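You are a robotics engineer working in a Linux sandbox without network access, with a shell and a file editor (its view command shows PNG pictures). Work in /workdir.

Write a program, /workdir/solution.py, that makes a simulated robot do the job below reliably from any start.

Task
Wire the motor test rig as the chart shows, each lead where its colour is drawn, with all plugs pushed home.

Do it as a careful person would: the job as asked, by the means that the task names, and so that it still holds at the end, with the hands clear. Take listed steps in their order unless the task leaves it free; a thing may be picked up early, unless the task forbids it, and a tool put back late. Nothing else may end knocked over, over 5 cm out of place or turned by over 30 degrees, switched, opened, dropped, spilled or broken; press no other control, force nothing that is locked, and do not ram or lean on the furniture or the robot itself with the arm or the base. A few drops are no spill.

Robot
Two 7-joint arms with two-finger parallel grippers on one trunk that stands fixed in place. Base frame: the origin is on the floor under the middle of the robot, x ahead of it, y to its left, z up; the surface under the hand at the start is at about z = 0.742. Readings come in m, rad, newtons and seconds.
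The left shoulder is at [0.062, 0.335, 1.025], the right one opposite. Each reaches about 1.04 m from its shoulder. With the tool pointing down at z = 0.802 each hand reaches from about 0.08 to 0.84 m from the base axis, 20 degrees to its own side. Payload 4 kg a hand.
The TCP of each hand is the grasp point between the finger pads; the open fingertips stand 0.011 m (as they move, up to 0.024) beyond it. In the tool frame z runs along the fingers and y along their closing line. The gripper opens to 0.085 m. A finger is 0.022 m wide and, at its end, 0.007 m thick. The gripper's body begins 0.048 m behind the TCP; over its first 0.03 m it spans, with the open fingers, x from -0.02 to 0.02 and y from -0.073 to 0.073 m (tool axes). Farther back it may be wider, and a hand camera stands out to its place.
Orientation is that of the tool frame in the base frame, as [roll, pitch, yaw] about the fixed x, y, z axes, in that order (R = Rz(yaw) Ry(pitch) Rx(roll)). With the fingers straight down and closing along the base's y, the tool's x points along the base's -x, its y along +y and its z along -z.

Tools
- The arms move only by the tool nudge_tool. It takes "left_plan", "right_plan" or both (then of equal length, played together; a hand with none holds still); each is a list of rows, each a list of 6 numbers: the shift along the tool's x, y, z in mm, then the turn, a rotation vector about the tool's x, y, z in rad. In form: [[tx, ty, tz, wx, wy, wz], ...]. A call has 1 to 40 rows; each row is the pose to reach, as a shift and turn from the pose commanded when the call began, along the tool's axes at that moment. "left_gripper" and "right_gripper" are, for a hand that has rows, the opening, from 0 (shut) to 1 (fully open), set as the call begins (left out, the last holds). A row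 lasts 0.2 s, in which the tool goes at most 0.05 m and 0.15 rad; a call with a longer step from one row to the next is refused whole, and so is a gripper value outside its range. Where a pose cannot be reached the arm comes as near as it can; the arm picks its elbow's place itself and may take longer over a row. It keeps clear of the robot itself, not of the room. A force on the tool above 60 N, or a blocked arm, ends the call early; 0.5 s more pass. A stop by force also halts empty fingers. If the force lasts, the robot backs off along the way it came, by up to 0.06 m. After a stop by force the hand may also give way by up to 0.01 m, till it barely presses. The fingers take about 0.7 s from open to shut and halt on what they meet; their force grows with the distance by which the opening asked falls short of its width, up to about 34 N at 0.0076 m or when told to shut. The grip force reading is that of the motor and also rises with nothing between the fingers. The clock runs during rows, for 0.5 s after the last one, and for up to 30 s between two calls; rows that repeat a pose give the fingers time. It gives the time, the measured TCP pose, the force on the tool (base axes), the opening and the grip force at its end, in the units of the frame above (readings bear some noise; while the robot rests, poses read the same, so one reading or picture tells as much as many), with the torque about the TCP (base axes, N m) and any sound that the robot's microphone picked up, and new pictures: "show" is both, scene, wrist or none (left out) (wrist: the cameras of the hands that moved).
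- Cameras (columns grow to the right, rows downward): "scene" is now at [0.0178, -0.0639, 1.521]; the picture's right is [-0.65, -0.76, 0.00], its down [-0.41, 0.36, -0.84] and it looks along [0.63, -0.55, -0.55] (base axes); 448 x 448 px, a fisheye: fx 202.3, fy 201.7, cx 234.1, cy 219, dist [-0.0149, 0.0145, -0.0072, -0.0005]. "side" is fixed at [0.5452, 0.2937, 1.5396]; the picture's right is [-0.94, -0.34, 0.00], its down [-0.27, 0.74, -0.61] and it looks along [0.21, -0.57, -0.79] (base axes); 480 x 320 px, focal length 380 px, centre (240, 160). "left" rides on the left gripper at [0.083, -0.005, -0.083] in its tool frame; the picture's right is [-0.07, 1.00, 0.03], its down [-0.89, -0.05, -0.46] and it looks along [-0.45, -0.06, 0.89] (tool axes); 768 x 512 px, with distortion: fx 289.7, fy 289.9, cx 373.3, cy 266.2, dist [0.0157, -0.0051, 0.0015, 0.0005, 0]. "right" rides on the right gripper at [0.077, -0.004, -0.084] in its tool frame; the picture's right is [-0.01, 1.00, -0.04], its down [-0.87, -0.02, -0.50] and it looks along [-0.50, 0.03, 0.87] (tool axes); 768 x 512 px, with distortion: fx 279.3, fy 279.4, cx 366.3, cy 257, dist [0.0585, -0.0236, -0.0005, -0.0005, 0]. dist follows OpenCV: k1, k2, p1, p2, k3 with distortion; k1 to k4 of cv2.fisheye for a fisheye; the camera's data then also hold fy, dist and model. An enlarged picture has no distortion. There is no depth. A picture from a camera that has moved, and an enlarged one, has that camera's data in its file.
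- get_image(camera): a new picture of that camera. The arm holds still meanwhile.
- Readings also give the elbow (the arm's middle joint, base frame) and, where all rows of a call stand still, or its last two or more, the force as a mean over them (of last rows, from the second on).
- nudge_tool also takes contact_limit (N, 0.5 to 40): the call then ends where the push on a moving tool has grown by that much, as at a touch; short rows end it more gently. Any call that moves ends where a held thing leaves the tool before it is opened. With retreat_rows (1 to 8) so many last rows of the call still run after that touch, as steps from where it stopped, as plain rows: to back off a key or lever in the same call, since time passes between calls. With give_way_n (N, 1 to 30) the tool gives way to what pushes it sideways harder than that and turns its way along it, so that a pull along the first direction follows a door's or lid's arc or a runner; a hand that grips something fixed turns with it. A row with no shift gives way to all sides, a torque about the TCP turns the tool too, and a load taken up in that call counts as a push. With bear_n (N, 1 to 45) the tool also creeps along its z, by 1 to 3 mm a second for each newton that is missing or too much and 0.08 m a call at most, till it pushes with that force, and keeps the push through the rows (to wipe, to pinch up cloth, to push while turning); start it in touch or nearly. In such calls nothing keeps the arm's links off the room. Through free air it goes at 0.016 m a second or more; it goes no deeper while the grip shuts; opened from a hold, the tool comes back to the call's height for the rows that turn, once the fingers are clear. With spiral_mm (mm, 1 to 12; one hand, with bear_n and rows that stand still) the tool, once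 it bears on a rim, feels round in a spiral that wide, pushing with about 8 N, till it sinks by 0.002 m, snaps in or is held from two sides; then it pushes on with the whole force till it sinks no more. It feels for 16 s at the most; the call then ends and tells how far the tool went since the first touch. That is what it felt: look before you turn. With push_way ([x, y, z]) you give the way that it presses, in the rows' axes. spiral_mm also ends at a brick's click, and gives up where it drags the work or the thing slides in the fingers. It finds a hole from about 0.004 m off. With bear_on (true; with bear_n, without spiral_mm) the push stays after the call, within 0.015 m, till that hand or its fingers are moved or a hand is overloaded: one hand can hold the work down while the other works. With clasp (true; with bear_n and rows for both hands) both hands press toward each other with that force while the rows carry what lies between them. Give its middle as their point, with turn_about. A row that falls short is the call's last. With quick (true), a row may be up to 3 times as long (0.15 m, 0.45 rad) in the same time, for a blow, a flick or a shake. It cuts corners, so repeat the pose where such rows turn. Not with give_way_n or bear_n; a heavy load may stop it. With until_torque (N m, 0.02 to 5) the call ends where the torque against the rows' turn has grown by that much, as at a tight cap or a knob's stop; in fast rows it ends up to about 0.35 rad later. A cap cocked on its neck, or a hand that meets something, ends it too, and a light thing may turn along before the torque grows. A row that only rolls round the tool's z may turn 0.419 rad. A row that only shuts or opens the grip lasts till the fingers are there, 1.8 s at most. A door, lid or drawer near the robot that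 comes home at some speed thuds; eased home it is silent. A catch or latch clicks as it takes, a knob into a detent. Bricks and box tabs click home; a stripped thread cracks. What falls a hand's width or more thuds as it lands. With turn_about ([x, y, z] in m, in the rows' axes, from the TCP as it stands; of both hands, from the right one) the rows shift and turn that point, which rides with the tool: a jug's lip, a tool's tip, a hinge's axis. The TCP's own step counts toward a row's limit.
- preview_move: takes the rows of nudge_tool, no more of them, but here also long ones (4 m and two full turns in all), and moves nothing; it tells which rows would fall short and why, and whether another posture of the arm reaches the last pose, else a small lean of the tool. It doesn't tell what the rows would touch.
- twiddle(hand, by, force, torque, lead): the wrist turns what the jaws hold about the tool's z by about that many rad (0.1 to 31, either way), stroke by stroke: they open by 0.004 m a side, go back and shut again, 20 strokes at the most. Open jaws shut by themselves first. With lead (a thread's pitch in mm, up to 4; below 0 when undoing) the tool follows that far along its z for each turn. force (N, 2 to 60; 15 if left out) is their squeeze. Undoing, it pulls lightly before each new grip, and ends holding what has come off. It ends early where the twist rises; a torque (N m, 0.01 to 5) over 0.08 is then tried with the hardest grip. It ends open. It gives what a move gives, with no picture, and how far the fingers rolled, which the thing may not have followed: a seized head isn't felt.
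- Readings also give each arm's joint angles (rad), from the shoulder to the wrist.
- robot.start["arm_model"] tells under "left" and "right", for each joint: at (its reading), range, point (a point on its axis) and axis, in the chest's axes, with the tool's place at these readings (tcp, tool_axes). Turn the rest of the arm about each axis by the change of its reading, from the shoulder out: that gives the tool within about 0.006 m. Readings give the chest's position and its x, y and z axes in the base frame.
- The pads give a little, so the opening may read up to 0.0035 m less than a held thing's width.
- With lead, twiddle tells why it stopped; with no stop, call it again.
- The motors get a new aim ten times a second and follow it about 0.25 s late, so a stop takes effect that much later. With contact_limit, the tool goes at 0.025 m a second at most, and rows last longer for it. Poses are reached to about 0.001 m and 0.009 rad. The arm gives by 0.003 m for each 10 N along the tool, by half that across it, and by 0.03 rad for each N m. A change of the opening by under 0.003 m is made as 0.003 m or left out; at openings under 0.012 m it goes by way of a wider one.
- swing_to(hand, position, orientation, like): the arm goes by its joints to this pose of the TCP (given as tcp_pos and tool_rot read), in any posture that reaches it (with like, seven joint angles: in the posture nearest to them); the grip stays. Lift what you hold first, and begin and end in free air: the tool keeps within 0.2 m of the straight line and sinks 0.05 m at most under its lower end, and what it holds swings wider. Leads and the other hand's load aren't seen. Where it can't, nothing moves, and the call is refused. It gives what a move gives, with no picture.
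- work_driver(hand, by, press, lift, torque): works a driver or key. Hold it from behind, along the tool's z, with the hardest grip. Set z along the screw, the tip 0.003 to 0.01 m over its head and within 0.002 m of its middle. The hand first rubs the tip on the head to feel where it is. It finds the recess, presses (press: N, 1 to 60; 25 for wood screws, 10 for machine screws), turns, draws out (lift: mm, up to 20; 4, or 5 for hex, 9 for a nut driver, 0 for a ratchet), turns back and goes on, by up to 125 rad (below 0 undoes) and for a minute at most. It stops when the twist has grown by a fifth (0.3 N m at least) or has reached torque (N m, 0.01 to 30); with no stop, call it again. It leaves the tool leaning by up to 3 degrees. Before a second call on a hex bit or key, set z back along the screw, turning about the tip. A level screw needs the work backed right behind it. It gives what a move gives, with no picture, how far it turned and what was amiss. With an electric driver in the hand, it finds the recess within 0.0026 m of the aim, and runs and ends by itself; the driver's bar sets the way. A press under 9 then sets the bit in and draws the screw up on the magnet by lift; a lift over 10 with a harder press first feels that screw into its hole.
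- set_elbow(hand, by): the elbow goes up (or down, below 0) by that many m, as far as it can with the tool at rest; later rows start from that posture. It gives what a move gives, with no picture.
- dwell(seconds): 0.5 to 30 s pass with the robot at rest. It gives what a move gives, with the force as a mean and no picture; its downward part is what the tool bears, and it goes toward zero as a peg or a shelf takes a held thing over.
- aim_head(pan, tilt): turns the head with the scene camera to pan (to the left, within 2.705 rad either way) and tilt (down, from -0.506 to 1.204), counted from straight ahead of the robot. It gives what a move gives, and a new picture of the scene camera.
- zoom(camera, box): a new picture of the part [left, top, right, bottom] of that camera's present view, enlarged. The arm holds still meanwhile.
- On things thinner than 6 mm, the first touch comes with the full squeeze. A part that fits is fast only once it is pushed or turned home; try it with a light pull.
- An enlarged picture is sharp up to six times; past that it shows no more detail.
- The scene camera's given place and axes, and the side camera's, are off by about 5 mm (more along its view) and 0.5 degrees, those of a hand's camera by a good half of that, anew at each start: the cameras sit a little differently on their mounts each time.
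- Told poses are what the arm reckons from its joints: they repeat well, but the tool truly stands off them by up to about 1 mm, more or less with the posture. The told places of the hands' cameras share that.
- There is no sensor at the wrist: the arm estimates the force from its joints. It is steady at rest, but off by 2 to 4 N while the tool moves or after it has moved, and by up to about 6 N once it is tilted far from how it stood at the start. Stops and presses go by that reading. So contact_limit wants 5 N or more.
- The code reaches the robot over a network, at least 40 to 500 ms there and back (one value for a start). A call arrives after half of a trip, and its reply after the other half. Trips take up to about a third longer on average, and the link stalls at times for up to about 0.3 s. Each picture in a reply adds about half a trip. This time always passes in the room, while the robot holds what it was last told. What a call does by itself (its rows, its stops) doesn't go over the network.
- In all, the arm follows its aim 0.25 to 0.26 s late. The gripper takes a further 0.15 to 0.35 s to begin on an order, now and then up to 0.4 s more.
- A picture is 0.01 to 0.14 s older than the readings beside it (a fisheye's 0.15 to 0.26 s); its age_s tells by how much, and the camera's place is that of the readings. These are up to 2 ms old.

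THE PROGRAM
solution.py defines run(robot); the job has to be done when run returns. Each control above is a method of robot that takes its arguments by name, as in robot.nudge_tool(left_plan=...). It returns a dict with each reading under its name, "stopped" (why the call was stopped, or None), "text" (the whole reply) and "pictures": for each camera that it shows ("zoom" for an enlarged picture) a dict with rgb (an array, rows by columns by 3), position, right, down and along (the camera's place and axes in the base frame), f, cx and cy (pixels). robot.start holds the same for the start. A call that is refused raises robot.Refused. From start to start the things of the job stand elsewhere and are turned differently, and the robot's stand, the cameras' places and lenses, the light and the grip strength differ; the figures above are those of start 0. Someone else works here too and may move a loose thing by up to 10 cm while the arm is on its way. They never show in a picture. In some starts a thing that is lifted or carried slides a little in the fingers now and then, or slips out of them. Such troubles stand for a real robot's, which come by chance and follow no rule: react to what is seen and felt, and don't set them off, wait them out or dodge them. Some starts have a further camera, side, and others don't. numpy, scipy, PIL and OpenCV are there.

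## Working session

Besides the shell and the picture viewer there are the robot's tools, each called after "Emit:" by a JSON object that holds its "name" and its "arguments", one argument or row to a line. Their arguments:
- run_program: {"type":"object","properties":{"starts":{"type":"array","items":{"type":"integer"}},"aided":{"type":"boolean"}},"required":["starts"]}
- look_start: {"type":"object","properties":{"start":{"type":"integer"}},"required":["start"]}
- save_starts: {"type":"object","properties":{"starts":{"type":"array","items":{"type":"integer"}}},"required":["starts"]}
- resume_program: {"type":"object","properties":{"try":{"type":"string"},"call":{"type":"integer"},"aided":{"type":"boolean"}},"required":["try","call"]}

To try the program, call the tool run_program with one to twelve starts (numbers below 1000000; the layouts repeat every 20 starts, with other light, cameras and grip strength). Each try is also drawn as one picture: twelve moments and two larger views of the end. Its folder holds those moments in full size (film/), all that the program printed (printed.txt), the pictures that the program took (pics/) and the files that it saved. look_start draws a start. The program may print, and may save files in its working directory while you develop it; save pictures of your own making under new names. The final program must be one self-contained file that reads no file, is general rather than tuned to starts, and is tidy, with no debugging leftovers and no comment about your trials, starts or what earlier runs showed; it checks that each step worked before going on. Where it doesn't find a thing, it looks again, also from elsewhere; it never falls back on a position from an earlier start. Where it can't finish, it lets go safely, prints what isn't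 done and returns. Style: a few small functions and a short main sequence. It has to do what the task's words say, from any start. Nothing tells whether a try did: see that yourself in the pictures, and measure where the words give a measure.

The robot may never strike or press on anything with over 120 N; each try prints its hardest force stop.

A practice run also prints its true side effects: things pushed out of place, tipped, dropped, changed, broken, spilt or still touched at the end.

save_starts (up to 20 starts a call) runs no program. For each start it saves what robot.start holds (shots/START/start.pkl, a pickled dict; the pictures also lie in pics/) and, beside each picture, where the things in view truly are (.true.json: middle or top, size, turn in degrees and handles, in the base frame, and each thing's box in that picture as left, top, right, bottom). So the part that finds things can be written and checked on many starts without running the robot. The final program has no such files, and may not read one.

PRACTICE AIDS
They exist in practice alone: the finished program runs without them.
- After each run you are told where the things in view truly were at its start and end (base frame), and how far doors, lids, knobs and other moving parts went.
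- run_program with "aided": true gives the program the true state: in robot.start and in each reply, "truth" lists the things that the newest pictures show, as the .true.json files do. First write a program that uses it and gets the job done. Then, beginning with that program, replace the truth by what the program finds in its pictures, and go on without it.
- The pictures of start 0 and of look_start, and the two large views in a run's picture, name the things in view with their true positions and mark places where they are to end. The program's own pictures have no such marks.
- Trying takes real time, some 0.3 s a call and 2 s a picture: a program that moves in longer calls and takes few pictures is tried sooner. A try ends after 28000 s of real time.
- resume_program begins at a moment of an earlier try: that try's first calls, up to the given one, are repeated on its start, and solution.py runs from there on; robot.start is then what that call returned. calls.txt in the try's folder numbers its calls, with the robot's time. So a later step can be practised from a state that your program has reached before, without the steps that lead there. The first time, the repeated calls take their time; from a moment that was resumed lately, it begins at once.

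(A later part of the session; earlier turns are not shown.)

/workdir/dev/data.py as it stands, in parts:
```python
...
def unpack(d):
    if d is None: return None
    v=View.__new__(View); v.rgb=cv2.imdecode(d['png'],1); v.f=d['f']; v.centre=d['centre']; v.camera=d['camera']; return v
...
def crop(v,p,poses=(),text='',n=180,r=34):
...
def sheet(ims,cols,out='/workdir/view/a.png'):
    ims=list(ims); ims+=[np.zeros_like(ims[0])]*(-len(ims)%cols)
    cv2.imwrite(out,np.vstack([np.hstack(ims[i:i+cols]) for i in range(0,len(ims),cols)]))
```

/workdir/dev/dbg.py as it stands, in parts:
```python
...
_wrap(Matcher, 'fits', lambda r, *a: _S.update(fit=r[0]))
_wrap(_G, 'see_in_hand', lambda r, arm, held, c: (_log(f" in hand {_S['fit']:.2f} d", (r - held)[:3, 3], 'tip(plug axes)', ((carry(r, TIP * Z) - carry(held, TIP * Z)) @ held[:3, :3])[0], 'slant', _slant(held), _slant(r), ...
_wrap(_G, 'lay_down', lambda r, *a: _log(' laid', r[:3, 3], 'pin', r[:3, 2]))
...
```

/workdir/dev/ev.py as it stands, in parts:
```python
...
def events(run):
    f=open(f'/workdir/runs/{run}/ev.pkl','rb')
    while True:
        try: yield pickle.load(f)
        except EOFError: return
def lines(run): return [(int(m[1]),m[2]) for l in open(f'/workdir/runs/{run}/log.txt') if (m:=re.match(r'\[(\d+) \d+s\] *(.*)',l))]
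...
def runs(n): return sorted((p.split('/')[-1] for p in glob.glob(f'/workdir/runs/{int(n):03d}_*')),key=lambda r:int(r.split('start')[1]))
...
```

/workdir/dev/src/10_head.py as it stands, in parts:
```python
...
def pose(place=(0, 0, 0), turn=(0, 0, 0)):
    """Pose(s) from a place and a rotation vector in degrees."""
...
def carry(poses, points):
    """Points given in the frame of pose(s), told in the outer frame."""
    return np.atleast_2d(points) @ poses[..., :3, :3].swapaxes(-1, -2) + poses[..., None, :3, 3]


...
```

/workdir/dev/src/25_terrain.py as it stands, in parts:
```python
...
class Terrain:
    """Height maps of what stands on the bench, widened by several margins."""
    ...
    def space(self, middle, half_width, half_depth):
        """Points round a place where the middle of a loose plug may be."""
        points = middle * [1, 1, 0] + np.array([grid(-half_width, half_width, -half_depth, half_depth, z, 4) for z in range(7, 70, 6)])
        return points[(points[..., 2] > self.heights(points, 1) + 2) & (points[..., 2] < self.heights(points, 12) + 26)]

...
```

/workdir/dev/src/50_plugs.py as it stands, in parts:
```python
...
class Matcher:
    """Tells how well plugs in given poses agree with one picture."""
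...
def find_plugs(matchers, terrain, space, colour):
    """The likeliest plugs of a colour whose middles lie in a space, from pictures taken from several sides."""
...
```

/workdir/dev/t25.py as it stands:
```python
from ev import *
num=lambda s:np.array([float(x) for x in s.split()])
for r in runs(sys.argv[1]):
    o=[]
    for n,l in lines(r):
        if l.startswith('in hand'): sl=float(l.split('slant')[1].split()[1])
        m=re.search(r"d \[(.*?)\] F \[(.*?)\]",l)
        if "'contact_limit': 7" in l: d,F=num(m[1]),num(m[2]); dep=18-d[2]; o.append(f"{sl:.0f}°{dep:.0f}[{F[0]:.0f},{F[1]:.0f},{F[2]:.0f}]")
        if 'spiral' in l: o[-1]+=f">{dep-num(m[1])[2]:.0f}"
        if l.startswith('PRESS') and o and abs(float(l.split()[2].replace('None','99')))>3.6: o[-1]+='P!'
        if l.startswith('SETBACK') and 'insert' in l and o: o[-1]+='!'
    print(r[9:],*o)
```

```bash
cd /workdir/dev; cat > miss.py <<'E'
from ev import *
cases=[('1',(740,158,739),1,947),('12',(692,-328,743),1,1100),('12',(725,-146,778),1,1100),('13',(691,-316,772),4,750),('16',(737,-481,786),4,900),('16',(632,-181,808),1,380),('17',(622,-321,805),2,470),('2',(588,-273,803),2,660),('7',(529,-206,758),0,450),('18',(588,-25,806),0,250),('18',(580,-166,809),2,670),('24',(664,369,752),1,200),('24',(758,404,752),1,200),('24',(640,245,808),2,1100)]
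T=[]
for r,b,c,n0 in cases:
    r='014_start'+r; E=[e for e in events(r) if e['kind'] in ('cal','survey')]; rig=[e for e in E if e['kind']=='cal'][1]['rig']
    p=carry(np.linalg.inv(rig),b)[0]
    e=min([e for e in E if e['kind']=='survey' and e['n']>=n0][:13],key=lambda e:np.linalg.norm(e['target']-p)); V=[unpack(d) for d in e['views']]
    M=[Matcher(v,e['grey'],e['target']) for v in V]; Tr=Terrain(); F=find_plugs(M,Tr,Tr.space(p,30,30),c); G=find_plugs(M,Tr,Tr.space(e['target'],137,106),c)
    print(r,e['n'],e['target'],p,'local',round(F[0].fit,2),F[0].pose[:3,3],'wide',round(G[0].fit,2),G[0].pose[:3,3])
    T+=[crop(v,p,[F[0].pose]*(i==1),f"{r[9:]} {e['n']} {F[0].fit:.2f}",130,40) for i,v in enumerate(V)]
    v=V[1]; v.rgb=np.uint8(255*M[1].masks[c])[...,None].repeat(3,2); T.append(crop(v,p,[],'',130,40))
sheet(T,12)
E
python3 miss.py
```

```text
014_start1 1011 [-388.86  110.      0.  ] [-341.94  152.75    6.37] local 0.79 [-337.35  161.23    6.42] wide 0.77 [-337.2   161.15    6.8 ]
014_start12 1185 [128.42 110.     0.  ] [107.08  94.97   5.37] local 0.07 [116.01  94.92   6.97] wide 0.07 [116.02  94.81   6.09]
014_start12 1172 [-121.58  110.      0.  ] [-75.33 125.62  40.37] local -0.28 [-67.5  125.25  24.  ] wide -0.36 [17.4  89.87  8.87]
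014_start13 770 [151.04 110.     0.  ] [113.46  83.43  31.45] local -0.32 [125.59  58.29  45.09] wide -0.32 [125.44  58.23  44.71]
014_start16 957 [169.46 110.     0.  ] [180.91 123.81  41.17] local -0.4 [184.57 121.85  29.54] wide -0.34 [118.3   73.07  13.3 ]
014_start16 436 [-138.71  -10.      0.  ] [-113.62    4.32   63.17] local -0.35 [-113.79    2.58   48.57] wide -0.35 [-112.92    3.12   51.39]
014_start17 540 [ -1.06 110.     0.  ] [ 1.08 62.76 55.96] local -0.52 [-2.59 75.25 26.88] wide -0.49 [-72.01  26.75  60.32]
014_start2 699 [-42.39 -10.     0.  ] [-69.62   5.16  71.89] local -0.36 [-59.83 -18.94  44.92] wide -0.27 [-28.27 -95.3    4.77]
014_start7 501 [-126.52  -10.      0.  ] [-45.87 -42.44  25.75] local -0.14 [-32.38 -16.37  55.68] wide 0.04 [-211.53    6.65   46.38]
014_start18 304 [-116.49  -10.      0.  ] [-216.6     3.18   65.16] local -0.14 [-213.86    4.6    48.16] wide 0.51 [-13.09  -0.11  53.23]
014_start18 712 [  2.57 -10.     0.  ] [-75.55  -3.76  68.16] local -0.38 [-66.15 -36.99  48.86] wide -0.36 [-65.96 -36.89  48.73]
014_start24 277 [-15.82 110.     0.  ] [-67.76 149.93   7.77] local 0.61 [-76.85 153.78   5.9 ] wide 0.58 [-76.83 153.75   5.9 ]
014_start24 298 [-15.82 250.     0.  ] [-34.06 244.41   7.77] local 0.73 [-29.58 235.29   5.67] wide 0.73 [-29.61 235.15   5.74]
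014_start24 1129 [-69.03 110.     0.  ] [11.71 51.77 63.77] local 0.11 [ 7.79 44.13 54.98] wide 0.09 [ 7.8  44.   54.07]
```

View /workdir/view/a.png

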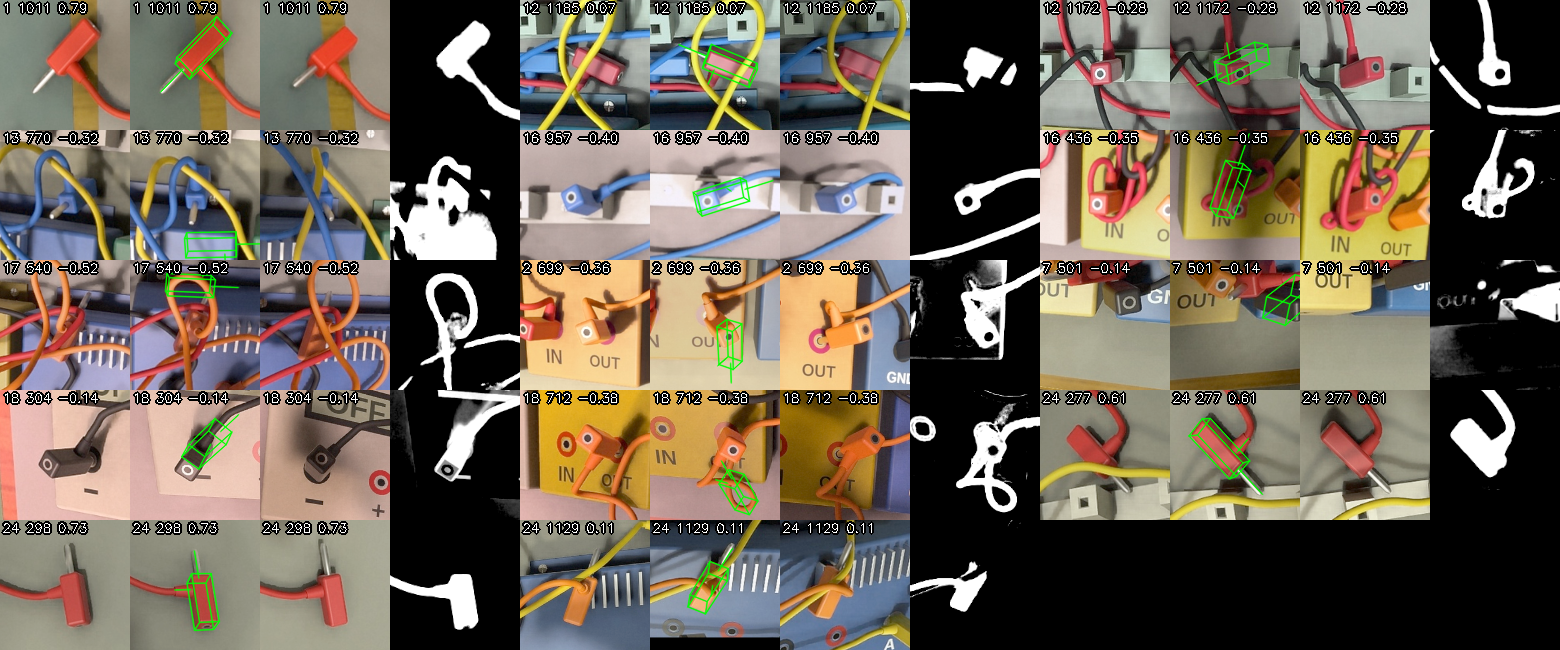

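```bash
cd /workdir/runs; for s in 7 14 2 24; do grep -h -B2 -A1 "passed its" 014_start$s/log.txt | sed 's/the force on the tool passed its limit//; s/(the readings are from after the//' | cut -c1-170; echo; done; echo PROUD; for s in 7 11 13 14 16; do grep -h -B3 "PRESS [0-9] [123]\.[0-9]" 014_start$s/log.txt | grep -v swing | sed "s/play //; s/'contact_limit'/cl/" | cut -c1-130 | head -24; echo; done
```

```text
[1063 2153s]   play {'contact_limit': 8} TOUCH  at [220.1   0.1 107.1] d [ 0.1  0.1 21.3] F [-1.8 -0.7  1.1] w 0.0
[1064 2156s]    heard: snap
[1064 2156s]   play {'bear_n': 45}  at 88 N    at [224.8   3.5  96.8] d [  5.1   5.1 -10.3] F [-2.1 -3.1  4.6] w 0.0
[1065 2157s]  PRESS 9 2.7

[742 1502s]   swing [27.  1.] [-0.   0.   0.   0.  -0.  -0.1  0. ] 
[745 1506s]   play {'contact_limit': 8} TOUCH  at [-75.7   0.3  97.6] d [-0.7  0.3 11.8] F [ 1.8 -0.   4. ] w 0.0
[746 1510s]   play {'bear_n': 45}  at 77 N    at [-76.    3.   97.1] d [-0.7  4.4 -0.5] F [ 0.4 -2.3  7.4] w 0.0
[747 1511s]  PRESS 3 3.1
[750 1515s]   play {'contact_limit': 8} TOUCH  at [-75.5   0.9  97.5] d [-0.5  0.9 11.7] F [ 1.  -0.   4.4] w 0.0
[751 1516s]   play {'bear_n': 45}  at 99 N    at [-76.8   3.1  97.6] d [-1.9  5.1  0.1] F [-0.2  0.3  7.2] w 0.0
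[752 1517s]  PRESS 3 3.7

[221 472s]   play {'contact_limit': 8} TOUCH  at [219.4   0.7  99.1] d [-0.6  0.7 13.3] F [-1.1  1.3 -0.8] w 0.0
[222 474s]    heard: snap
[222 474s]   play {'bear_n': 45}  at 60 N    at [218.8  -0.   94. ] d [-0.2  1.  -5.1] F [ 0.1 -0.3  0.5] w 0.0
[223 475s]  PRESS 9 0.2
--
[370 789s]   play {'contact_limit': 8} TOUCH  at [-180.1   -0.3   99.7] d [-0.1 -0.3 13.9] F [-0.6  0.6 -0.1] w 0.0
[371 791s]    heard: snap
[371 791s]   play {'bear_n': 45}  at 61 N    at [-179.6    0.2   94.1] d [-0.3  2.1 -5.6] F [-0.1  1.  -1.1] w 0.0
[372 792s]  PRESS 1 0.3

[44 90s]  PRESS top -0.4
[47 95s]   play {'contact_limit': 8} TOUCH  at [-180.   -24.2   63.6] d [-0.  -0.2  7.8] F [-1.3 -0.2  1.3] w 0.0
[48 96s]   play {'bear_n': 10}  at 60 N    at [-180.1  -24.2   63.7] d [-0.1 -0.1  0.1] F [-0.6 -0.3  0.9] w 0.0
[49 98s]  PRESS top -0.1

PROUD
[340 714s]   {cl: 8} TOUCH  at [-220.2    0.2  100.8] d [-0.2  0.2 15. ] F [-0.7 -1.8  0.6] w 0.0
[341 717s]   {'bear_n': 45}   at [-219.7    0.9   95.4] d [-0.5  2.2 -5.4] F [  7.7 -12.1  45.3] w 0.0
[342 718s]  PRESS 0 1.5
--
[1063 2153s]   {cl: 8} TOUCH  at [220.1   0.1 107.1] d [ 0.1  0.1 21.3] F [-1.8 -0.7  1.1] w 0.0
[1064 2156s]    heard: snap
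[1064 2156s]   {'bear_n': 45} the force on the tool passed its limit at 88 N (the readings are from after the   at [224.8   3.5  9
[1065 2157s]  PRESS 9 2.7
[1068 2161s]   {cl: 8} TOUCH  at [219.2   0.1  96.6] d [-0.8  0.1 10.8] F [-3.7 -2.3  0.8] w 0.0
[1069 2166s]   {'bear_n': 45}   at [218.4   2.2  96.1] d [-0.2  5.  -0.5] F [-6.8 -6.2 46.5] w 0.0
[1070 2167s]  PRESS 9 2.2
[1074 2173s]   {cl: 8} TOUCH  at [220.2   1.   97.6] d [ 0.2  1.  11.8] F [-3.1 -1.4 -0.2] w 0.0
[1075 2178s]   {'bear_n': 45}   at [220.    1.3  95.8] d [ 0.2  2.7 -1.8] F [-6.2 -9.3 46.4] w 0.0
[1076 2178s]  PRESS 9 1.9

[287 596s]   {cl: 8} TOUCH  at [-115.9    1.1   99.3] d [-0.9  1.1 13.5] F [2.6 0.6 1.3] w 0.0
[288 600s]   {'bear_n': 45}   at [-117.4    1.2   95.9] d [-2.1  1.7 -3.4] F [ 4.  -7.  45.4] w 0.0
[289 601s]  PRESS 2 2.0
[293 606s]   {cl: 8} TOUCH  at [-114.6   -0.5   96.8] d [ 0.4 -0.5 11. ] F [2.9 1.  3.9] w 0.0
[294 612s]   {'bear_n': 45}   at [-114.6   -0.1   95.5] d [-1.   3.2 -1.3] F [ 5.5 -9.3 45.7] w 0.0
[295 613s]  PRESS 2 1.6
--
[609 1227s]   {cl: 8} TOUCH  at [-114.8   -0.3   96.7] d [ 0.2 -0.3 10.9] F [1.5 1.7 2.5] w 0.0
[610 1231s]   {'bear_n': 45}   at [-115.3    0.3   95.8] d [-1.1  2.2 -0.9] F [  6.9 -10.8  45.5] w 0.0
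[611 1232s]  PRESS 2 2.0

[407 900s]   {cl: 8} TOUCH  at [180.7  -0.1 100.9] d [ 0.7 -0.1 15.2] F [-2.7  0.1  0.4] w 0.0
[408 904s]    heard: snap
[408 904s]   {'bear_n': 45}   at [181.4   0.3  95.6] d [ 0.9  2.2 -5.3] F [ -1.8 -10.1  46.3] w 0.0
[409 905s]  PRESS 8 1.9

[432 888s]   {cl: 8} TOUCH  at [-75.4   0.3 102.2] d [-0.4  0.3 16.4] F [ 2.5 -1.5  2.3] w 0.0
[433 891s]    heard: snap
[433 891s]   {'bear_n': 45}   at [-76.    1.1  95.6] d [-1.   2.5 -6.6] F [ 2.6 -8.3 45.3] w 0.0
[434 892s]  PRESS 3 1.7
--
[721 1466s]   {cl: 8} TOUCH  at [-116.     1.1  100.2] d [-1.   1.1 14.4] F [0.6 1.1 4.9] w 0.0
[722 1469s]    heard: snap
[722 1469s]   {'bear_n': 45}   at [-116.4    3.8   95.4] d [-0.9  4.5 -4.8] F [ 2.6 -2.8 44.8] w 0.0
[723 1470s]  PRESS 2 1.4
--
[745 1506s]   {cl: 8} TOUCH  at [-75.7   0.3  97.6] d [-0.7  0.3 11.8] F [ 1.8 -0.   4. ] w 0.0
[746 1510s]   {'bear_n': 45} the force on the tool passed its limit at 77 N (the readings are from after the   at [-76.    3.   97
[747 1511s]  PRESS 3 3.1
[750 1515s]   {cl: 8} TOUCH  at [-75.5   0.9  97.5] d [-0.5  0.9 11.7] F [ 1.  -0.   4.4] w 0.0
[751 1516s]   {'bear_n': 45} the force on the tool passed its limit at 99 N (the readings are from after the   at [-76.8   3.1  97
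[752 1517s]  PRESS 3 3.7

[341 781s]   {'bear_n': 16, 'spiral_mm': 3} SANK  at [-101.8    1.6   84.3] d [ -2.5  -0.1 -13.1] F [-0.5  2.2  1.3] w 11.9
[349 795s]   {cl: 8} TOUCH  at [-114.3    1.2  100.9] d [ 0.7  1.2 15.1] F [ 0.4  1.5 -0.8] w 0.0
[350 799s]   {'bear_n': 45}   at [-114.5    0.7   97.5] d [-0.8  1.2 -3.4] F [  3.6 -10.9  45.7] w 0.0
[351 800s]  PRESS 2 3.6
[355 806s]   {cl: 8} TOUCH  at [-115.     0.6   99.4] d [-0.   0.6 13.6] F [-0.2  1.9 -0.2] w 0.0
[356 811s]   {'bear_n': 45}   at [-114.8   -0.1   96.9] d [-0.7  2.  -2.5] F [  4.  -10.5  45.9] w 0.0
[357 812s]  PRESS 2 3.1
[361 817s]   {cl: 8} TOUCH  at [-115.2    0.    98.7] d [-0.2  0.  12.9] F [-0.8  1.3  0.7] w 0.0
[362 822s]   {'bear_n': 45}   at [-116.     0.2   96.6] d [-1.5  2.4 -2.1] F [ 2.5 -9.2 45.4] w 0.0
[363 823s]  PRESS 2 2.7
```

```bash
cd /workdir/dev; cat > hb.py <<'E'
# last in-hand picture before insertions that went badly
from ev import *
T=[]
for r in runs(sys.argv[1]):
    L=lines(r); H=[e for e in events(r) if e['kind']=='hand']
    for e in H:
        nxt=[l for n,l in L if n>e['n'] and l.startswith(('in hand','PRESS','SETBACK','INSPECT','scan'))][:1]
        if not nxt or nxt[0].startswith('in hand'): continue
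        l=nxt[0]
        if l.startswith('PRESS') and abs(float(l.split()[2]))<1: continue
        if 'travel' in l: continue
        P=e['plug'][0]; T.append(crop(unpack(e['views'][0]),carry(P,20*Z)[0],[P],f"{r[9:]}/{e['n']} f{e['plug'][2]:.1f} {l.split('<')[0][5:][-18:]}",250,42))
print(len(T)); sheet(T,6)
E
python3 hb.py 14
```

```text
22
```

View /workdir/view/a.png

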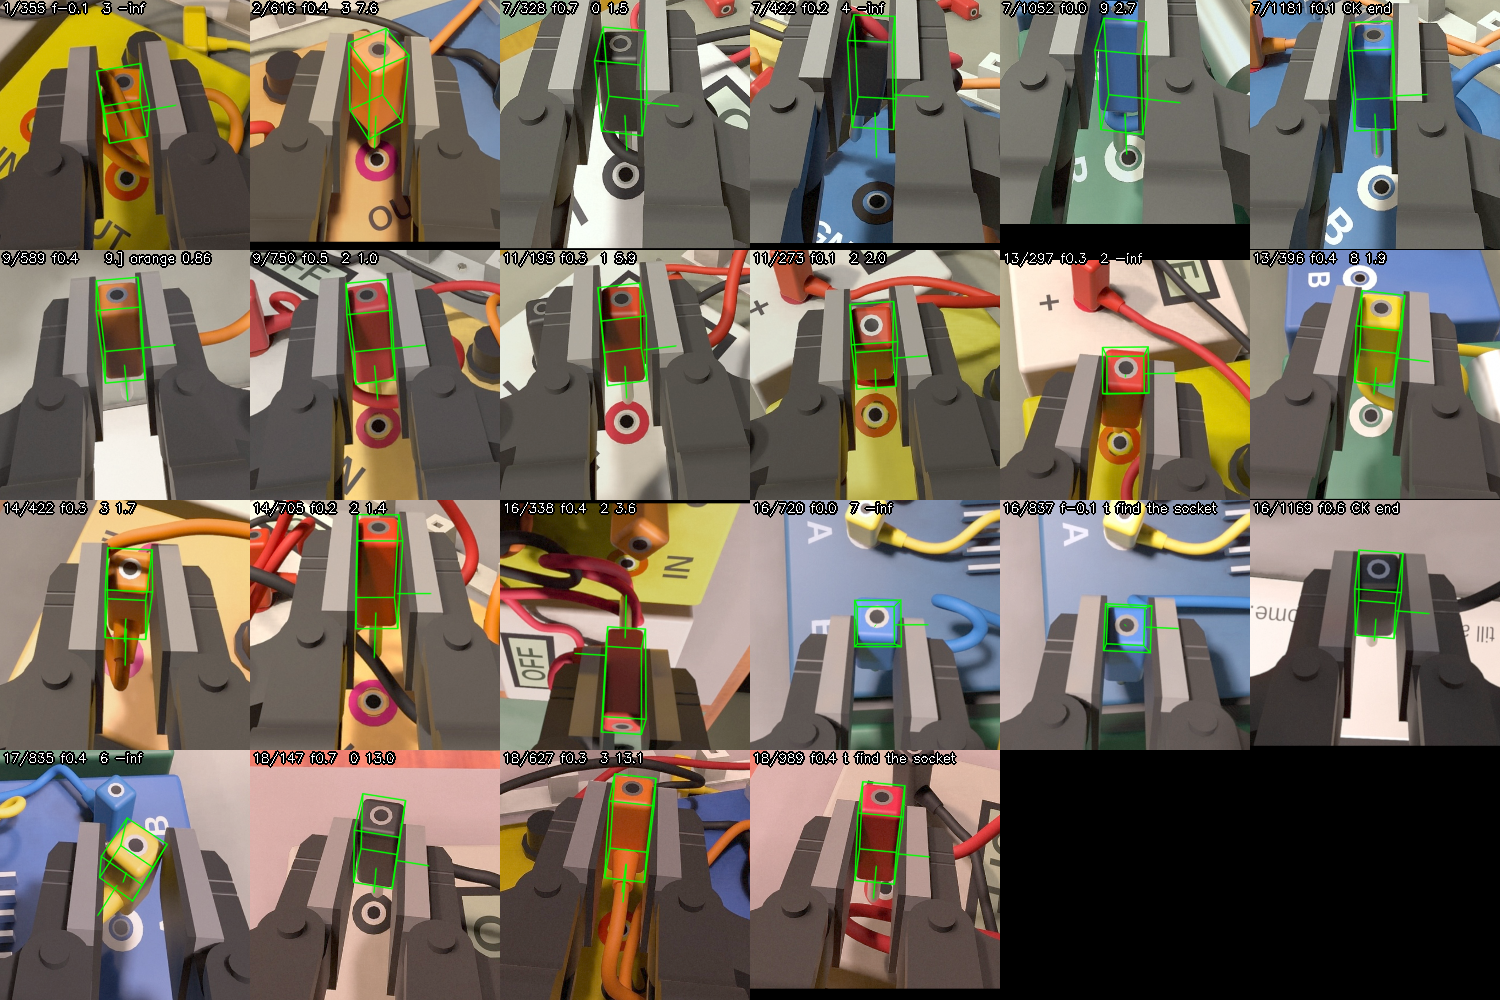

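```bash
cd /workdir/dev; cat > lx.py <<'E'
from ev import *
for a in sys.argv[2:]:
    s,n0,n1=a.split(':'); print('--',s)
    for n,l in lines(f'{int(sys.argv[1]):03d}_start{s}'):
        if int(n0)<=n<=int(n1): print(n,re.sub(r' +',' ',l).replace("play {'contact_limit': ",'cl').replace('tip(plug axes)','tip').replace('[ ','[').replace(' ]',']')[:170])
E
python3 lx.py 14 13:284:312 16:706:735 16:836:846 18:135:158 18:627:640 18:989:1000 2:616:630; python3 t25.py 14 | tr '\n' ' ' | sed 's/\[[^]]*\]//g'
```

```text
-- 13
287 picked w 12.0 miss [-0.4 0. 2.2] F [-1. 2.9 -0.5]
289 in hand 0.23 d [-3. 0.2 -2.] tip [0. 1.9 1.5] slant -60.2 -57.9 w 12.0
290 swing [2. 1.] [0.9 -0.1 0.7 0.4 -0.5 0.1 -0.2] hold
292 swing [0. 0.] [1.2 0.1 1. 0.7 -0.4 -0.4 -0.4] hold
294 swing [1. 0.] [0.3 0.1 0.5 0. -0.2 -0.4 0.] hold
297 in hand 0.34 d [2.2 -0.1 7.2] tip [-1.4 -19.3 -0.3] slant -57.9 -36.4 w 12.0
299 cl7} TOUCH at [-98.2 -8. 95.] d [0.3 0.4 11.4] F [-0.9 -1.3 2.4] w 12.0
300 play {'bear_n': 16, 'spiral_mm': 3} at [-101.1 -8.7 94.] d [-2.9 -0.8 -1.] F [1.1 -1.7 8.] w 12.0
304 swing [7. 1.] [1. 0. 0.9 0.6 -1.1 -0.4 0.5] 
306 swing [2. 0.] [0.3 0. 0.6 0. -0.5 0. 0.3] 
311 PRESS 2 -inf
-- 16
714 picked w 11.9 miss [0.5 0. 1.2] F [1.7 0.4 -0.8]
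716 in hand 0.40 d [0.8 -0.2 4.5] tip [-1.5 -14.6 0.2] slant -55.1 -36.4 w 11.9
720 in hand 0.03 d [-0.6 -0. -0.1] tip [-0. 0.3 0.2] slant -36.4 -36.2 w 11.9
722 cl7} TOUCH at [131.8 -3.8 94.4] d [-0.8 0.4 13.] F [0.1 0.9 -0.7] w 11.9
723 play {'bear_n': 16, 'spiral_mm': 3} at [134.3 -5.5 94.3] d [2.6 -1.7 -0.1] F [3.1 3.7 7.2] w 11.9
727 swing [7. 1.] [0.1 -0. 0.1 -0.1 -0.1 0.1 0.1] 
733 PRESS 7 -inf
-- 16
837 in hand -0.08 d [0.2 0.3 0.4] tip [0.3 0.1 0.1] slant -35.7 -36.6 w 11.9
839 cl7} TOUCH at [124.3 -4. 96.] d [-5.5 -3.1 9.1] F [2. 0.6 -0.9] w 11.9
840 play {'bear_n': 16, 'spiral_mm': 5} at [130.4 -5.7 95.9] d [6.1 -1.7 -0.1] F [3. 5.1 7.] w 11.9
841 SETBACK the pin did not find the socket < <module> run run wire attempt advance insert
842 swing [9. 1.] [-0. 0. -0. 0. 0. 0. -0.] hold
-- 18
137 picked w 12.4 miss [-0.7 0. 0.7] F [0. 1.7 -0.4]
139 in hand 0.65 d [0.5 0.4 1.1] tip [0.5 0.5 -0.] slant -62.0 -65.1 w 12.4
140 swing [1. 0.] [0.6 -0.4 1. 0.7 0.2 0.6 -0.9] hold
142 swing [0. 1.] [0.9 -0.1 1.3 0.7 -0.6 1. -0.1] hold
144 swing [0. 0.] [0.4 0. 0.6 0. -0.2 0.4 0.] hold
147 in hand 0.67 d [-0.1 -0.5 -0.1] tip [-0.5 -0.1 0.1] slant -65.1 -64.6 w 12.4
149 cl7} TOUCH at [-194.1 -2.8 80.2] d [-1.1 0.2 9.2] F [-3.9 1.6 -4.7] w 12.1
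158 cl8} TOUCH at [-219.1 0.7 108.1] d [0.9 0.7 22.3] F [-0.7 -0. 0.8] w 0.0
-- 18
627 in hand 0.32 d [0.1 0.7 -0.2] tip [0.3 -0.7 -0.1] slant -82.8 -83.1 w 12.1
629 cl7} TOUCH at [-83.7 -22.8 81.5] d [-0.4 -1. 17.3] F [0.2 3.1 0.5] w 12.1
630 play {'bear_n': 16, 'spiral_mm': 3} SANK at [-83.9 -26.9 73.8] d [-0.2 -4.1 -7.7] F [1.3 3. 1.] w 12.1
635 swing [1. 0.] [-0.8 -0.4 -0.5 0.5 0.3 0. 0.1] 
640 cl8} TOUCH at [-75.2 0.5 108.] d [-0.2 0.5 22.2] F [-1.5 0.1 -1.] w 0.0
-- 18
989 in hand 0.40 d [-1.3 -0.3 -1.5] tip [-0.3 7.9 0.] slant -64.8 -75.2 w 12.1
991 cl7} TOUCH at [-153.6 2.3 83.5] d [1.7 -4. 14.3] F [-3. 2.6 -2.2] w 12.1
992 play {'bear_n': 16, 'spiral_mm': 5} at [-156.9 -2.8 82.] d [-3.3 -5. -1.5] F [3.6 1.4 3.1] w 12.1
993 SETBACK the pin did not find the socket < <module> run run wire attempt advance insert
994 swing [5. 1.] [0.1 0. 0.1 -0.5 -0.1 0.4 -0.1] hold
-- 2
616 in hand 0.45 d [-0.4 -0.6 -0.4] tip [-1.7 -2. 0.2] slant -75.0 -78.6 w 16.8
618 cl7} TOUCH at [-81.5 -17.7 75.7] d [0.4 -1.4 10.8] F [0.1 3.9 -2.1] w 16.8
619 play {'bear_n': 16, 'spiral_mm': 3} SANK at [-81.2 -19.7 73.2] d [0.3 -2. -2.5] F [-0. 3.9 -3.2] w 16.8
628 cl8} TOUCH at [-75.3 1.2 101.9] d [-0.3 1.2 16.1] F [-0.3 0.4 -0.3] w 0.0
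629 play {'bear_n': 45} at [-75.9 2.8 101.6] d [-1.1 3.2 -0.3] F [1.9 -7.6 44.6] w 0.0
630 PRESS 3 7.6
1 -75°1>19 -63°14 -70°14 -56°-4>27P! -72°13!P! -89°13 -70°12 -87°13 -70°1>16 -62°12P!P! 2 -58°4>13 -69°5>14 -68°2>12 -78°3>15 -57°5>12 -60°4>13 -86°6>14 -73°4>14 -65°6>14 -79°7>10P!P!P!P!P!P! 7 -61°12 -84°11 -95°-1>35P! -64°14 -69°12 -90°8 -89°13 9 -88°7>13 -56°14 -72°6>15 -66°7>11 -80°6>14! -58°6>15 -59°6>12! -85°10>18 -90°6>14 -83°7>15 11 -89°12 -81°14 -80°11P! -67°-0>6 -80°14 -75°13 -80°13 -71°8>15 -82°6>14 -69°12 12 -60°10 -63°4>19! -73°5>15 -69°4>17 -63°6>14 -71°1>13 -76°8>14 13 -63°7>14 -68°6>15 -90°9 -36°7>8P! -72°-1>8 -72°8 -56°5>12 -89°6>13 -46°5>14!P! -57°6>14 14 -64°12 -71°14 -67°13 -66°12 -88°12 -82°11 -61°12!P! -82°13 -89°-0>13 -91°15P! 16 -63°12 -68°10 -63°12 25°-1>12 -77°1>14 -64°12 -36°5>5P! -36°5>5 -37°9>9! 22°6>13 17 -54°-1>10 -63°0>16 -67°13 -54°-1>17 -76°3>20 -69°14! -79°14 -78°13 -51°0>5P! -64°6>6P! 18 -65°9P!P!P!!P! -55°7>15 -88°6>15 -83°1>8P!P!P! -65°-5>1 -75°4>5! -62°11 -66°7>16 24 -90°9 -89°-1>9 -91°10!! 27°5>19 -74°9>16 
```

```bash
cd /workdir && ls dev dev/src && wc -l dev/src/*.py && cat dev/src/10_head.py dev/src/20_view.py dev/src/25_terrain.py
```

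```text
dev:
base0.py
build.sh
c1.pkl
data.py
dbg.py
ev.py
exp1.py
exp2.py
exp3.py
exp4.py
exp5.py
exp6.py
g2.py
geo.py
gt.pkl
gt2.pkl
h.py
hb.py
ins.py
k.py
lg.sh
lib.py
lx.py
m.py
miss.py
mont.py
old
rl.py
s.py
sock.pkl
src
st.py
t1.py
t10.py
t11.py
t12.py
t13.py
t14.py
t15.py
t16.py
t17.py
t18.py
t19.py
t2.py
t20.py
t21.pkl
t21.py
t22.py
t23.py
t24.py
t25.py
t26.py
t27.py
t28.py
t3.py
t4.py
t5.py
t6.py
t7.py
t8.py
t9.py
v1.py
v2.py

dev/src:
10_head.py
20_view.py
25_terrain.py
30_arm.py
40_rig.py
50_plugs.py
55_looking.py
60_plan.py
70_hands.py
80_job.py
   90 dev/src/10_head.py
   52 dev/src/20_view.py
   73 dev/src/25_terrain.py
  184 dev/src/30_arm.py
  116 dev/src/40_rig.py
  176 dev/src/50_plugs.py
   42 dev/src/55_looking.py
  108 dev/src/60_plan.py
  150 dev/src/70_hands.py
  174 dev/src/80_job.py
 1165 total
"""Wires the motor test rig as its chart shows.

Lengths are in mm. Places are told in the rig's frame: the origin is on the table under the middle of the row of
sockets, x runs along the row from the supply to the motor, y to the back of the rig, z up. A pose is a 4 x 4 matrix.
A plug's frame sits in the middle of its body, with z along the pin and x along the sleeve where the cord leaves.
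"""
from collections import namedtuple
from contextlib import suppress
from itertools import product
from operator import attrgetter

import cv2
import numpy as np
from scipy.ndimage import correlate1d, median_filter
from scipy.optimize import least_squares
from scipy.spatial.transform import Rotation

X, Y, Z = np.eye(3)
RANDOM = np.random.default_rng(0)

# The make of the rig.
TOP = 40
SOCKETS = np.array([[x, 0., TOP] for x in (-220, -180, -115, -75, -13, 27, 73, 113, 180, 220)])
POSTS = np.array([[x, 121.6, 22] for x in range(-225, 226, 50)])
MODULES = [(-250, -150, (225, 225, 220)), (-140, -50, (220, 180, 40)), (-40, 140, (50, 100, 160)),
           (150, 250, (60, 130, 90))]
FRONT, BACK = -34, 65
# What a hand keeps off, as left, right, front, back and top.
OBSTACLES = [(-250, 250, FRONT, BACK, TOP), (-243, 243, -47, 78, 3.5),                    # modules and their flanges
             (-105, -85, 36, 56, 54), (8, 92, 38, 58, 54), (172, 236, 37, 59, 66),        # fuse cap, heat sink, motor
             (-240, 240, 112, 132, 3), *[(x - 8, x + 8, 114, 129, z) for x, _, z in POSTS],    # rack and its posts
             (-260, 260, 300, 999, 290),                                                  # the chart's ground
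             (-999, -372, -100, 240, 145), (-999, -372, 240, 999, 290)]                   # the neighbour's bench

# The make of a plug: where sleeve and pin tip lie along it. Its body is 12 x 12 x 30.
SLEEVE, TIP = 7, 33
COLOURS = ('black', 'red', 'orange', 'yellow', 'blue')
HUES = dict(red=(-35, -20, 9, 16), orange=(9, 16, 35, 44), yellow=(35, 44, 70, 85), blue=(190, 210, 235, 255))
INKS = ((1, 1, 1), (0.1, 1, 1), (0, 0.45, 1), (0, 0.1, 1), (1, 0.55, 0.1))

# The make of the robot.
ROUGH_TABLE_HEIGHT = 742
UPPER_ARM, FOREARM, HAND = 420.8, 314.4, 309.5
FINGERTIP, FULL_OPENING = 24, 85


class Setback(Exception):
    """A step did not work; the job goes on with a fresh look."""


# ---------------------------------------------------------------- geometry

def unit(v):
    return np.asarray(v, float) / np.linalg.norm(v, axis=-1, keepdims=True)


def pose(place=(0, 0, 0), turn=(0, 0, 0)):
    """Pose(s) from a place and a rotation vector in degrees."""
    place, turn = np.broadcast_arrays(np.asarray(place, float), np.asarray(turn, float))
    result = np.tile(np.eye(4), place.shape[:-1] + (1, 1))
    result[..., :3, :3] = Rotation.from_rotvec(np.radians(turn).reshape(-1, 3)).as_matrix().reshape(turn.shape + (3,))
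    result[..., :3, 3] = place
    return result


def facing(place, z, x):
    """The pose with that z axis whose x axis lies nearest to x."""
    y = unit(np.cross(z, x))
    result = pose(place)
    result[:3, :3] = np.column_stack([np.cross(y, unit(z)), y, unit(z)])
    return result


def carry(poses, points):
    """Points given in the frame of pose(s), told in the outer frame."""
    return np.atleast_2d(points) @ poses[..., :3, :3].swapaxes(-1, -2) + poses[..., None, :3, 3]


def difference(a, b):
    """Shift (mm) and turn (rad) from pose a to pose b, in a's axes."""
    step = np.linalg.inv(a) @ b
    return step[:3, 3], Rotation.from_matrix(step[:3, :3]).as_rotvec()


def apart(a, b):
    """Distance (mm) and angle (degrees) between two poses."""
    shift, turn = difference(a, b)
    return np.linalg.norm(shift), np.degrees(np.linalg.norm(turn))


# ---------------------------------------------------------------- pictures

def logs(rgb):
    """Log colours, in which light and shade only add."""
    return np.log(np.asarray(rgb, np.float32) + 8)


def ramp(values, zero, one):
    return np.clip((values - zero) / (one - zero), 0, 1)


def grid(left, right, front, back, z, step):
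    x, y = np.meshgrid(np.arange(left, right, step), np.arange(front, back, step))
    return np.stack([x, y, np.full(x.shape, float(z))], -1)


class View:
    """A picture without distortion, and the pose of its camera."""

    def __init__(self, picture):
        self.rgb, self.f = picture['rgb'], picture['f']
        self.centre = np.array([picture['cx'], picture['cy']]) - 0.5
        self.camera = facing(1000 * picture['position'], picture['along'], picture['right'])

    def pixels(self, points):
        local = (points - self.camera[:3, 3]) @ self.camera[:3, :3]
        return local[..., :2] / np.maximum(local[..., 2:], 1) * self.f + self.centre

    def colours(self, points):
        """The colours seen at a 2-d array of points."""
        return cv2.remap(self.rgb, self.pixels(points).astype(np.float32), None, cv2.INTER_LINEAR,
                         borderMode=cv2.BORDER_REPLICATE)

    def shows(self, points, margin=0):
        at = self.pixels(points)
        return ((at >= margin) & (at < np.array(self.rgb.shape[1::-1]) - margin)).all(-1)


def zoom(robot, camera, middle, half_width):
    size = np.array(robot.start['pictures'][camera]['rgb'].shape[1::-1])
    half = size * min(half_width / size[0], 0.5)
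    middle = np.clip(middle, half, size - half)
    box = np.r_[middle - half, middle + half].round().astype(int).tolist()
    return View(robot.zoom(camera=camera, box=box)['pictures']['zoom'])


def head_view(robot, pan, tilt, half_angle):
    lens = robot.aim_head(pan=float(pan), tilt=float(tilt))['pictures']['scene']
    robot.dwell(seconds=0.5)
    return zoom(robot, 'scene', [lens['cx'], lens['cy']], lens['f'] * half_angle)


# ---------------------------------------------------------------- room for the hand

def box_points(low, high, step):
    """Points on the faces of a box."""
    points = np.array(list(product(*[np.linspace(a, b, int(np.ceil((b - a) / step)) + 1) for a, b in zip(low, high)])))
    return points[((points == low) | (points == high)).any(1)]


def fingertip(opening):
    """How far the fingertips stand beyond the tool's origin."""
    return np.sqrt(57 ** 2 - (opening / 2 - 5.4) ** 2) - 33


# One finger, told from the middle of its tip's inner edge: pad, rib and links.
FINGER_POINTS = np.concatenate([box_points(*box) for box in (
    ((-11, 0, 0), (11, 6.5, 0), 4.4), ((-11, 0, -36), (11, 6.5, -6), 11), ((-7, 13.3, -36), (7, 13.3, -7), 7.5),
    ((-14, 10, -46), (14, 32, -46), 10), ((-19, 0, -60), (19, 38, -60), 13))])
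HAND_POINTS = np.concatenate([box_points(low, high, 22) for low, high in (
    ((-20, -68, -85), (20, 68, -65)), ((-38, -42, -150), (38, 42, -85)),          # links, palm
    ((50, -17, -114), (95, 17, -82)), ((20, -45, -190), (80, 45, -133)),          # camera, its bracket
    ((-59, -21, -121), (-38, 21, -77)),                                           # the box on the palm's other side
    ((-44, -44, -260), (44, 44, -150)), ((-58, -58, -370), (58, 58, -270)))])     # wrist
PLUG_POINTS = np.r_[box_points((-6, -6, -15), (6, 6, 15), 3), box_points((-2, -2, 17), (2, 2, TIP), 4),
                    box_points((8, -3, SLEEVE - 3), (17, 3, SLEEVE + 3), 3)]


class Terrain:
    """Height maps of what stands on the bench, widened by several margins."""
    corner = np.array([-450, -130])

    def __init__(self):
        self.chart([])

    def chart(self, filled_sockets):
        boxes = OBSTACLES + [(x - 6, x + 6, -6, 7, TOP + 30) for x in SOCKETS[list(filled_sockets), 0]]
        heights = np.zeros((900, 500), np.float32)
        for *sides, top in sorted(boxes, key=lambda box: box[4]):
            left, right, front, back = np.int_(sides - self.corner.repeat(2)).clip(0)
            heights[left:right, front:back] = top
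        self.maps = {margin: cv2.dilate(heights, cv2.getStructuringElement(cv2.MORPH_ELLIPSE, (2 * margin + 1,) * 2))
                     for margin in (1, 3, 5, 12)}

    def heights(self, points, margin):
        cells = np.int_(points[..., :2] - self.corner).clip(0, [899, 499])
        return self.maps[margin][cells[..., 0], cells[..., 1]]

    def space(self, middle, half_width, half_depth):
        """Points round a place where the middle of a loose plug may be."""
        points = middle * [1, 1, 0] + np.array([grid(-half_width, half_width, -half_depth, half_depth, z, 4) for z in range(7, 70, 6)])
        return points[(points[..., 2] > self.heights(points, 1) + 2) & (points[..., 2] < self.heights(points, 12) + 26)]

    def gaps(self, tools, points, margin):
        """How high the lowest of the points, which ride on each pose, is over the terrain."""
        points = carry(tools, points)
        return (points[..., 2] - self.heights(points, margin)).min(-1)

    def finger_gaps(self, tools, opening, margin):
        """The gap under the fingers at an opening."""
        tips = np.multiply.outer(opening / 2, Y) + np.multiply.outer(fingertip(opening - 6), Z)
        return np.minimum(*(self.gaps(tools @ pose(turn=turn * Z) @ pose(tips), FINGER_POINTS, margin) for turn in (0, 180)))

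    def room(self, tools):
        """The gap under the hand's body."""
        return self.gaps(tools, HAND_POINTS, 12)

    def detour(self, tools):
        """A path bent up and toward the robot as far as the hand needs."""
        bulge = np.sin(np.linspace(0, np.pi, len(tools)))[:, None]
        needed = min(self.room(tools[[0, -1]]).min() - 3, 20)
        paths = [pose(bulge * [0, -ahead, up]) @ tools for ahead, up in ((0, 0), (20, 30), (50, 60), (100, 90))]
        return max(paths, key=lambda path: min(self.room(path[::25]).min(), needed))
```

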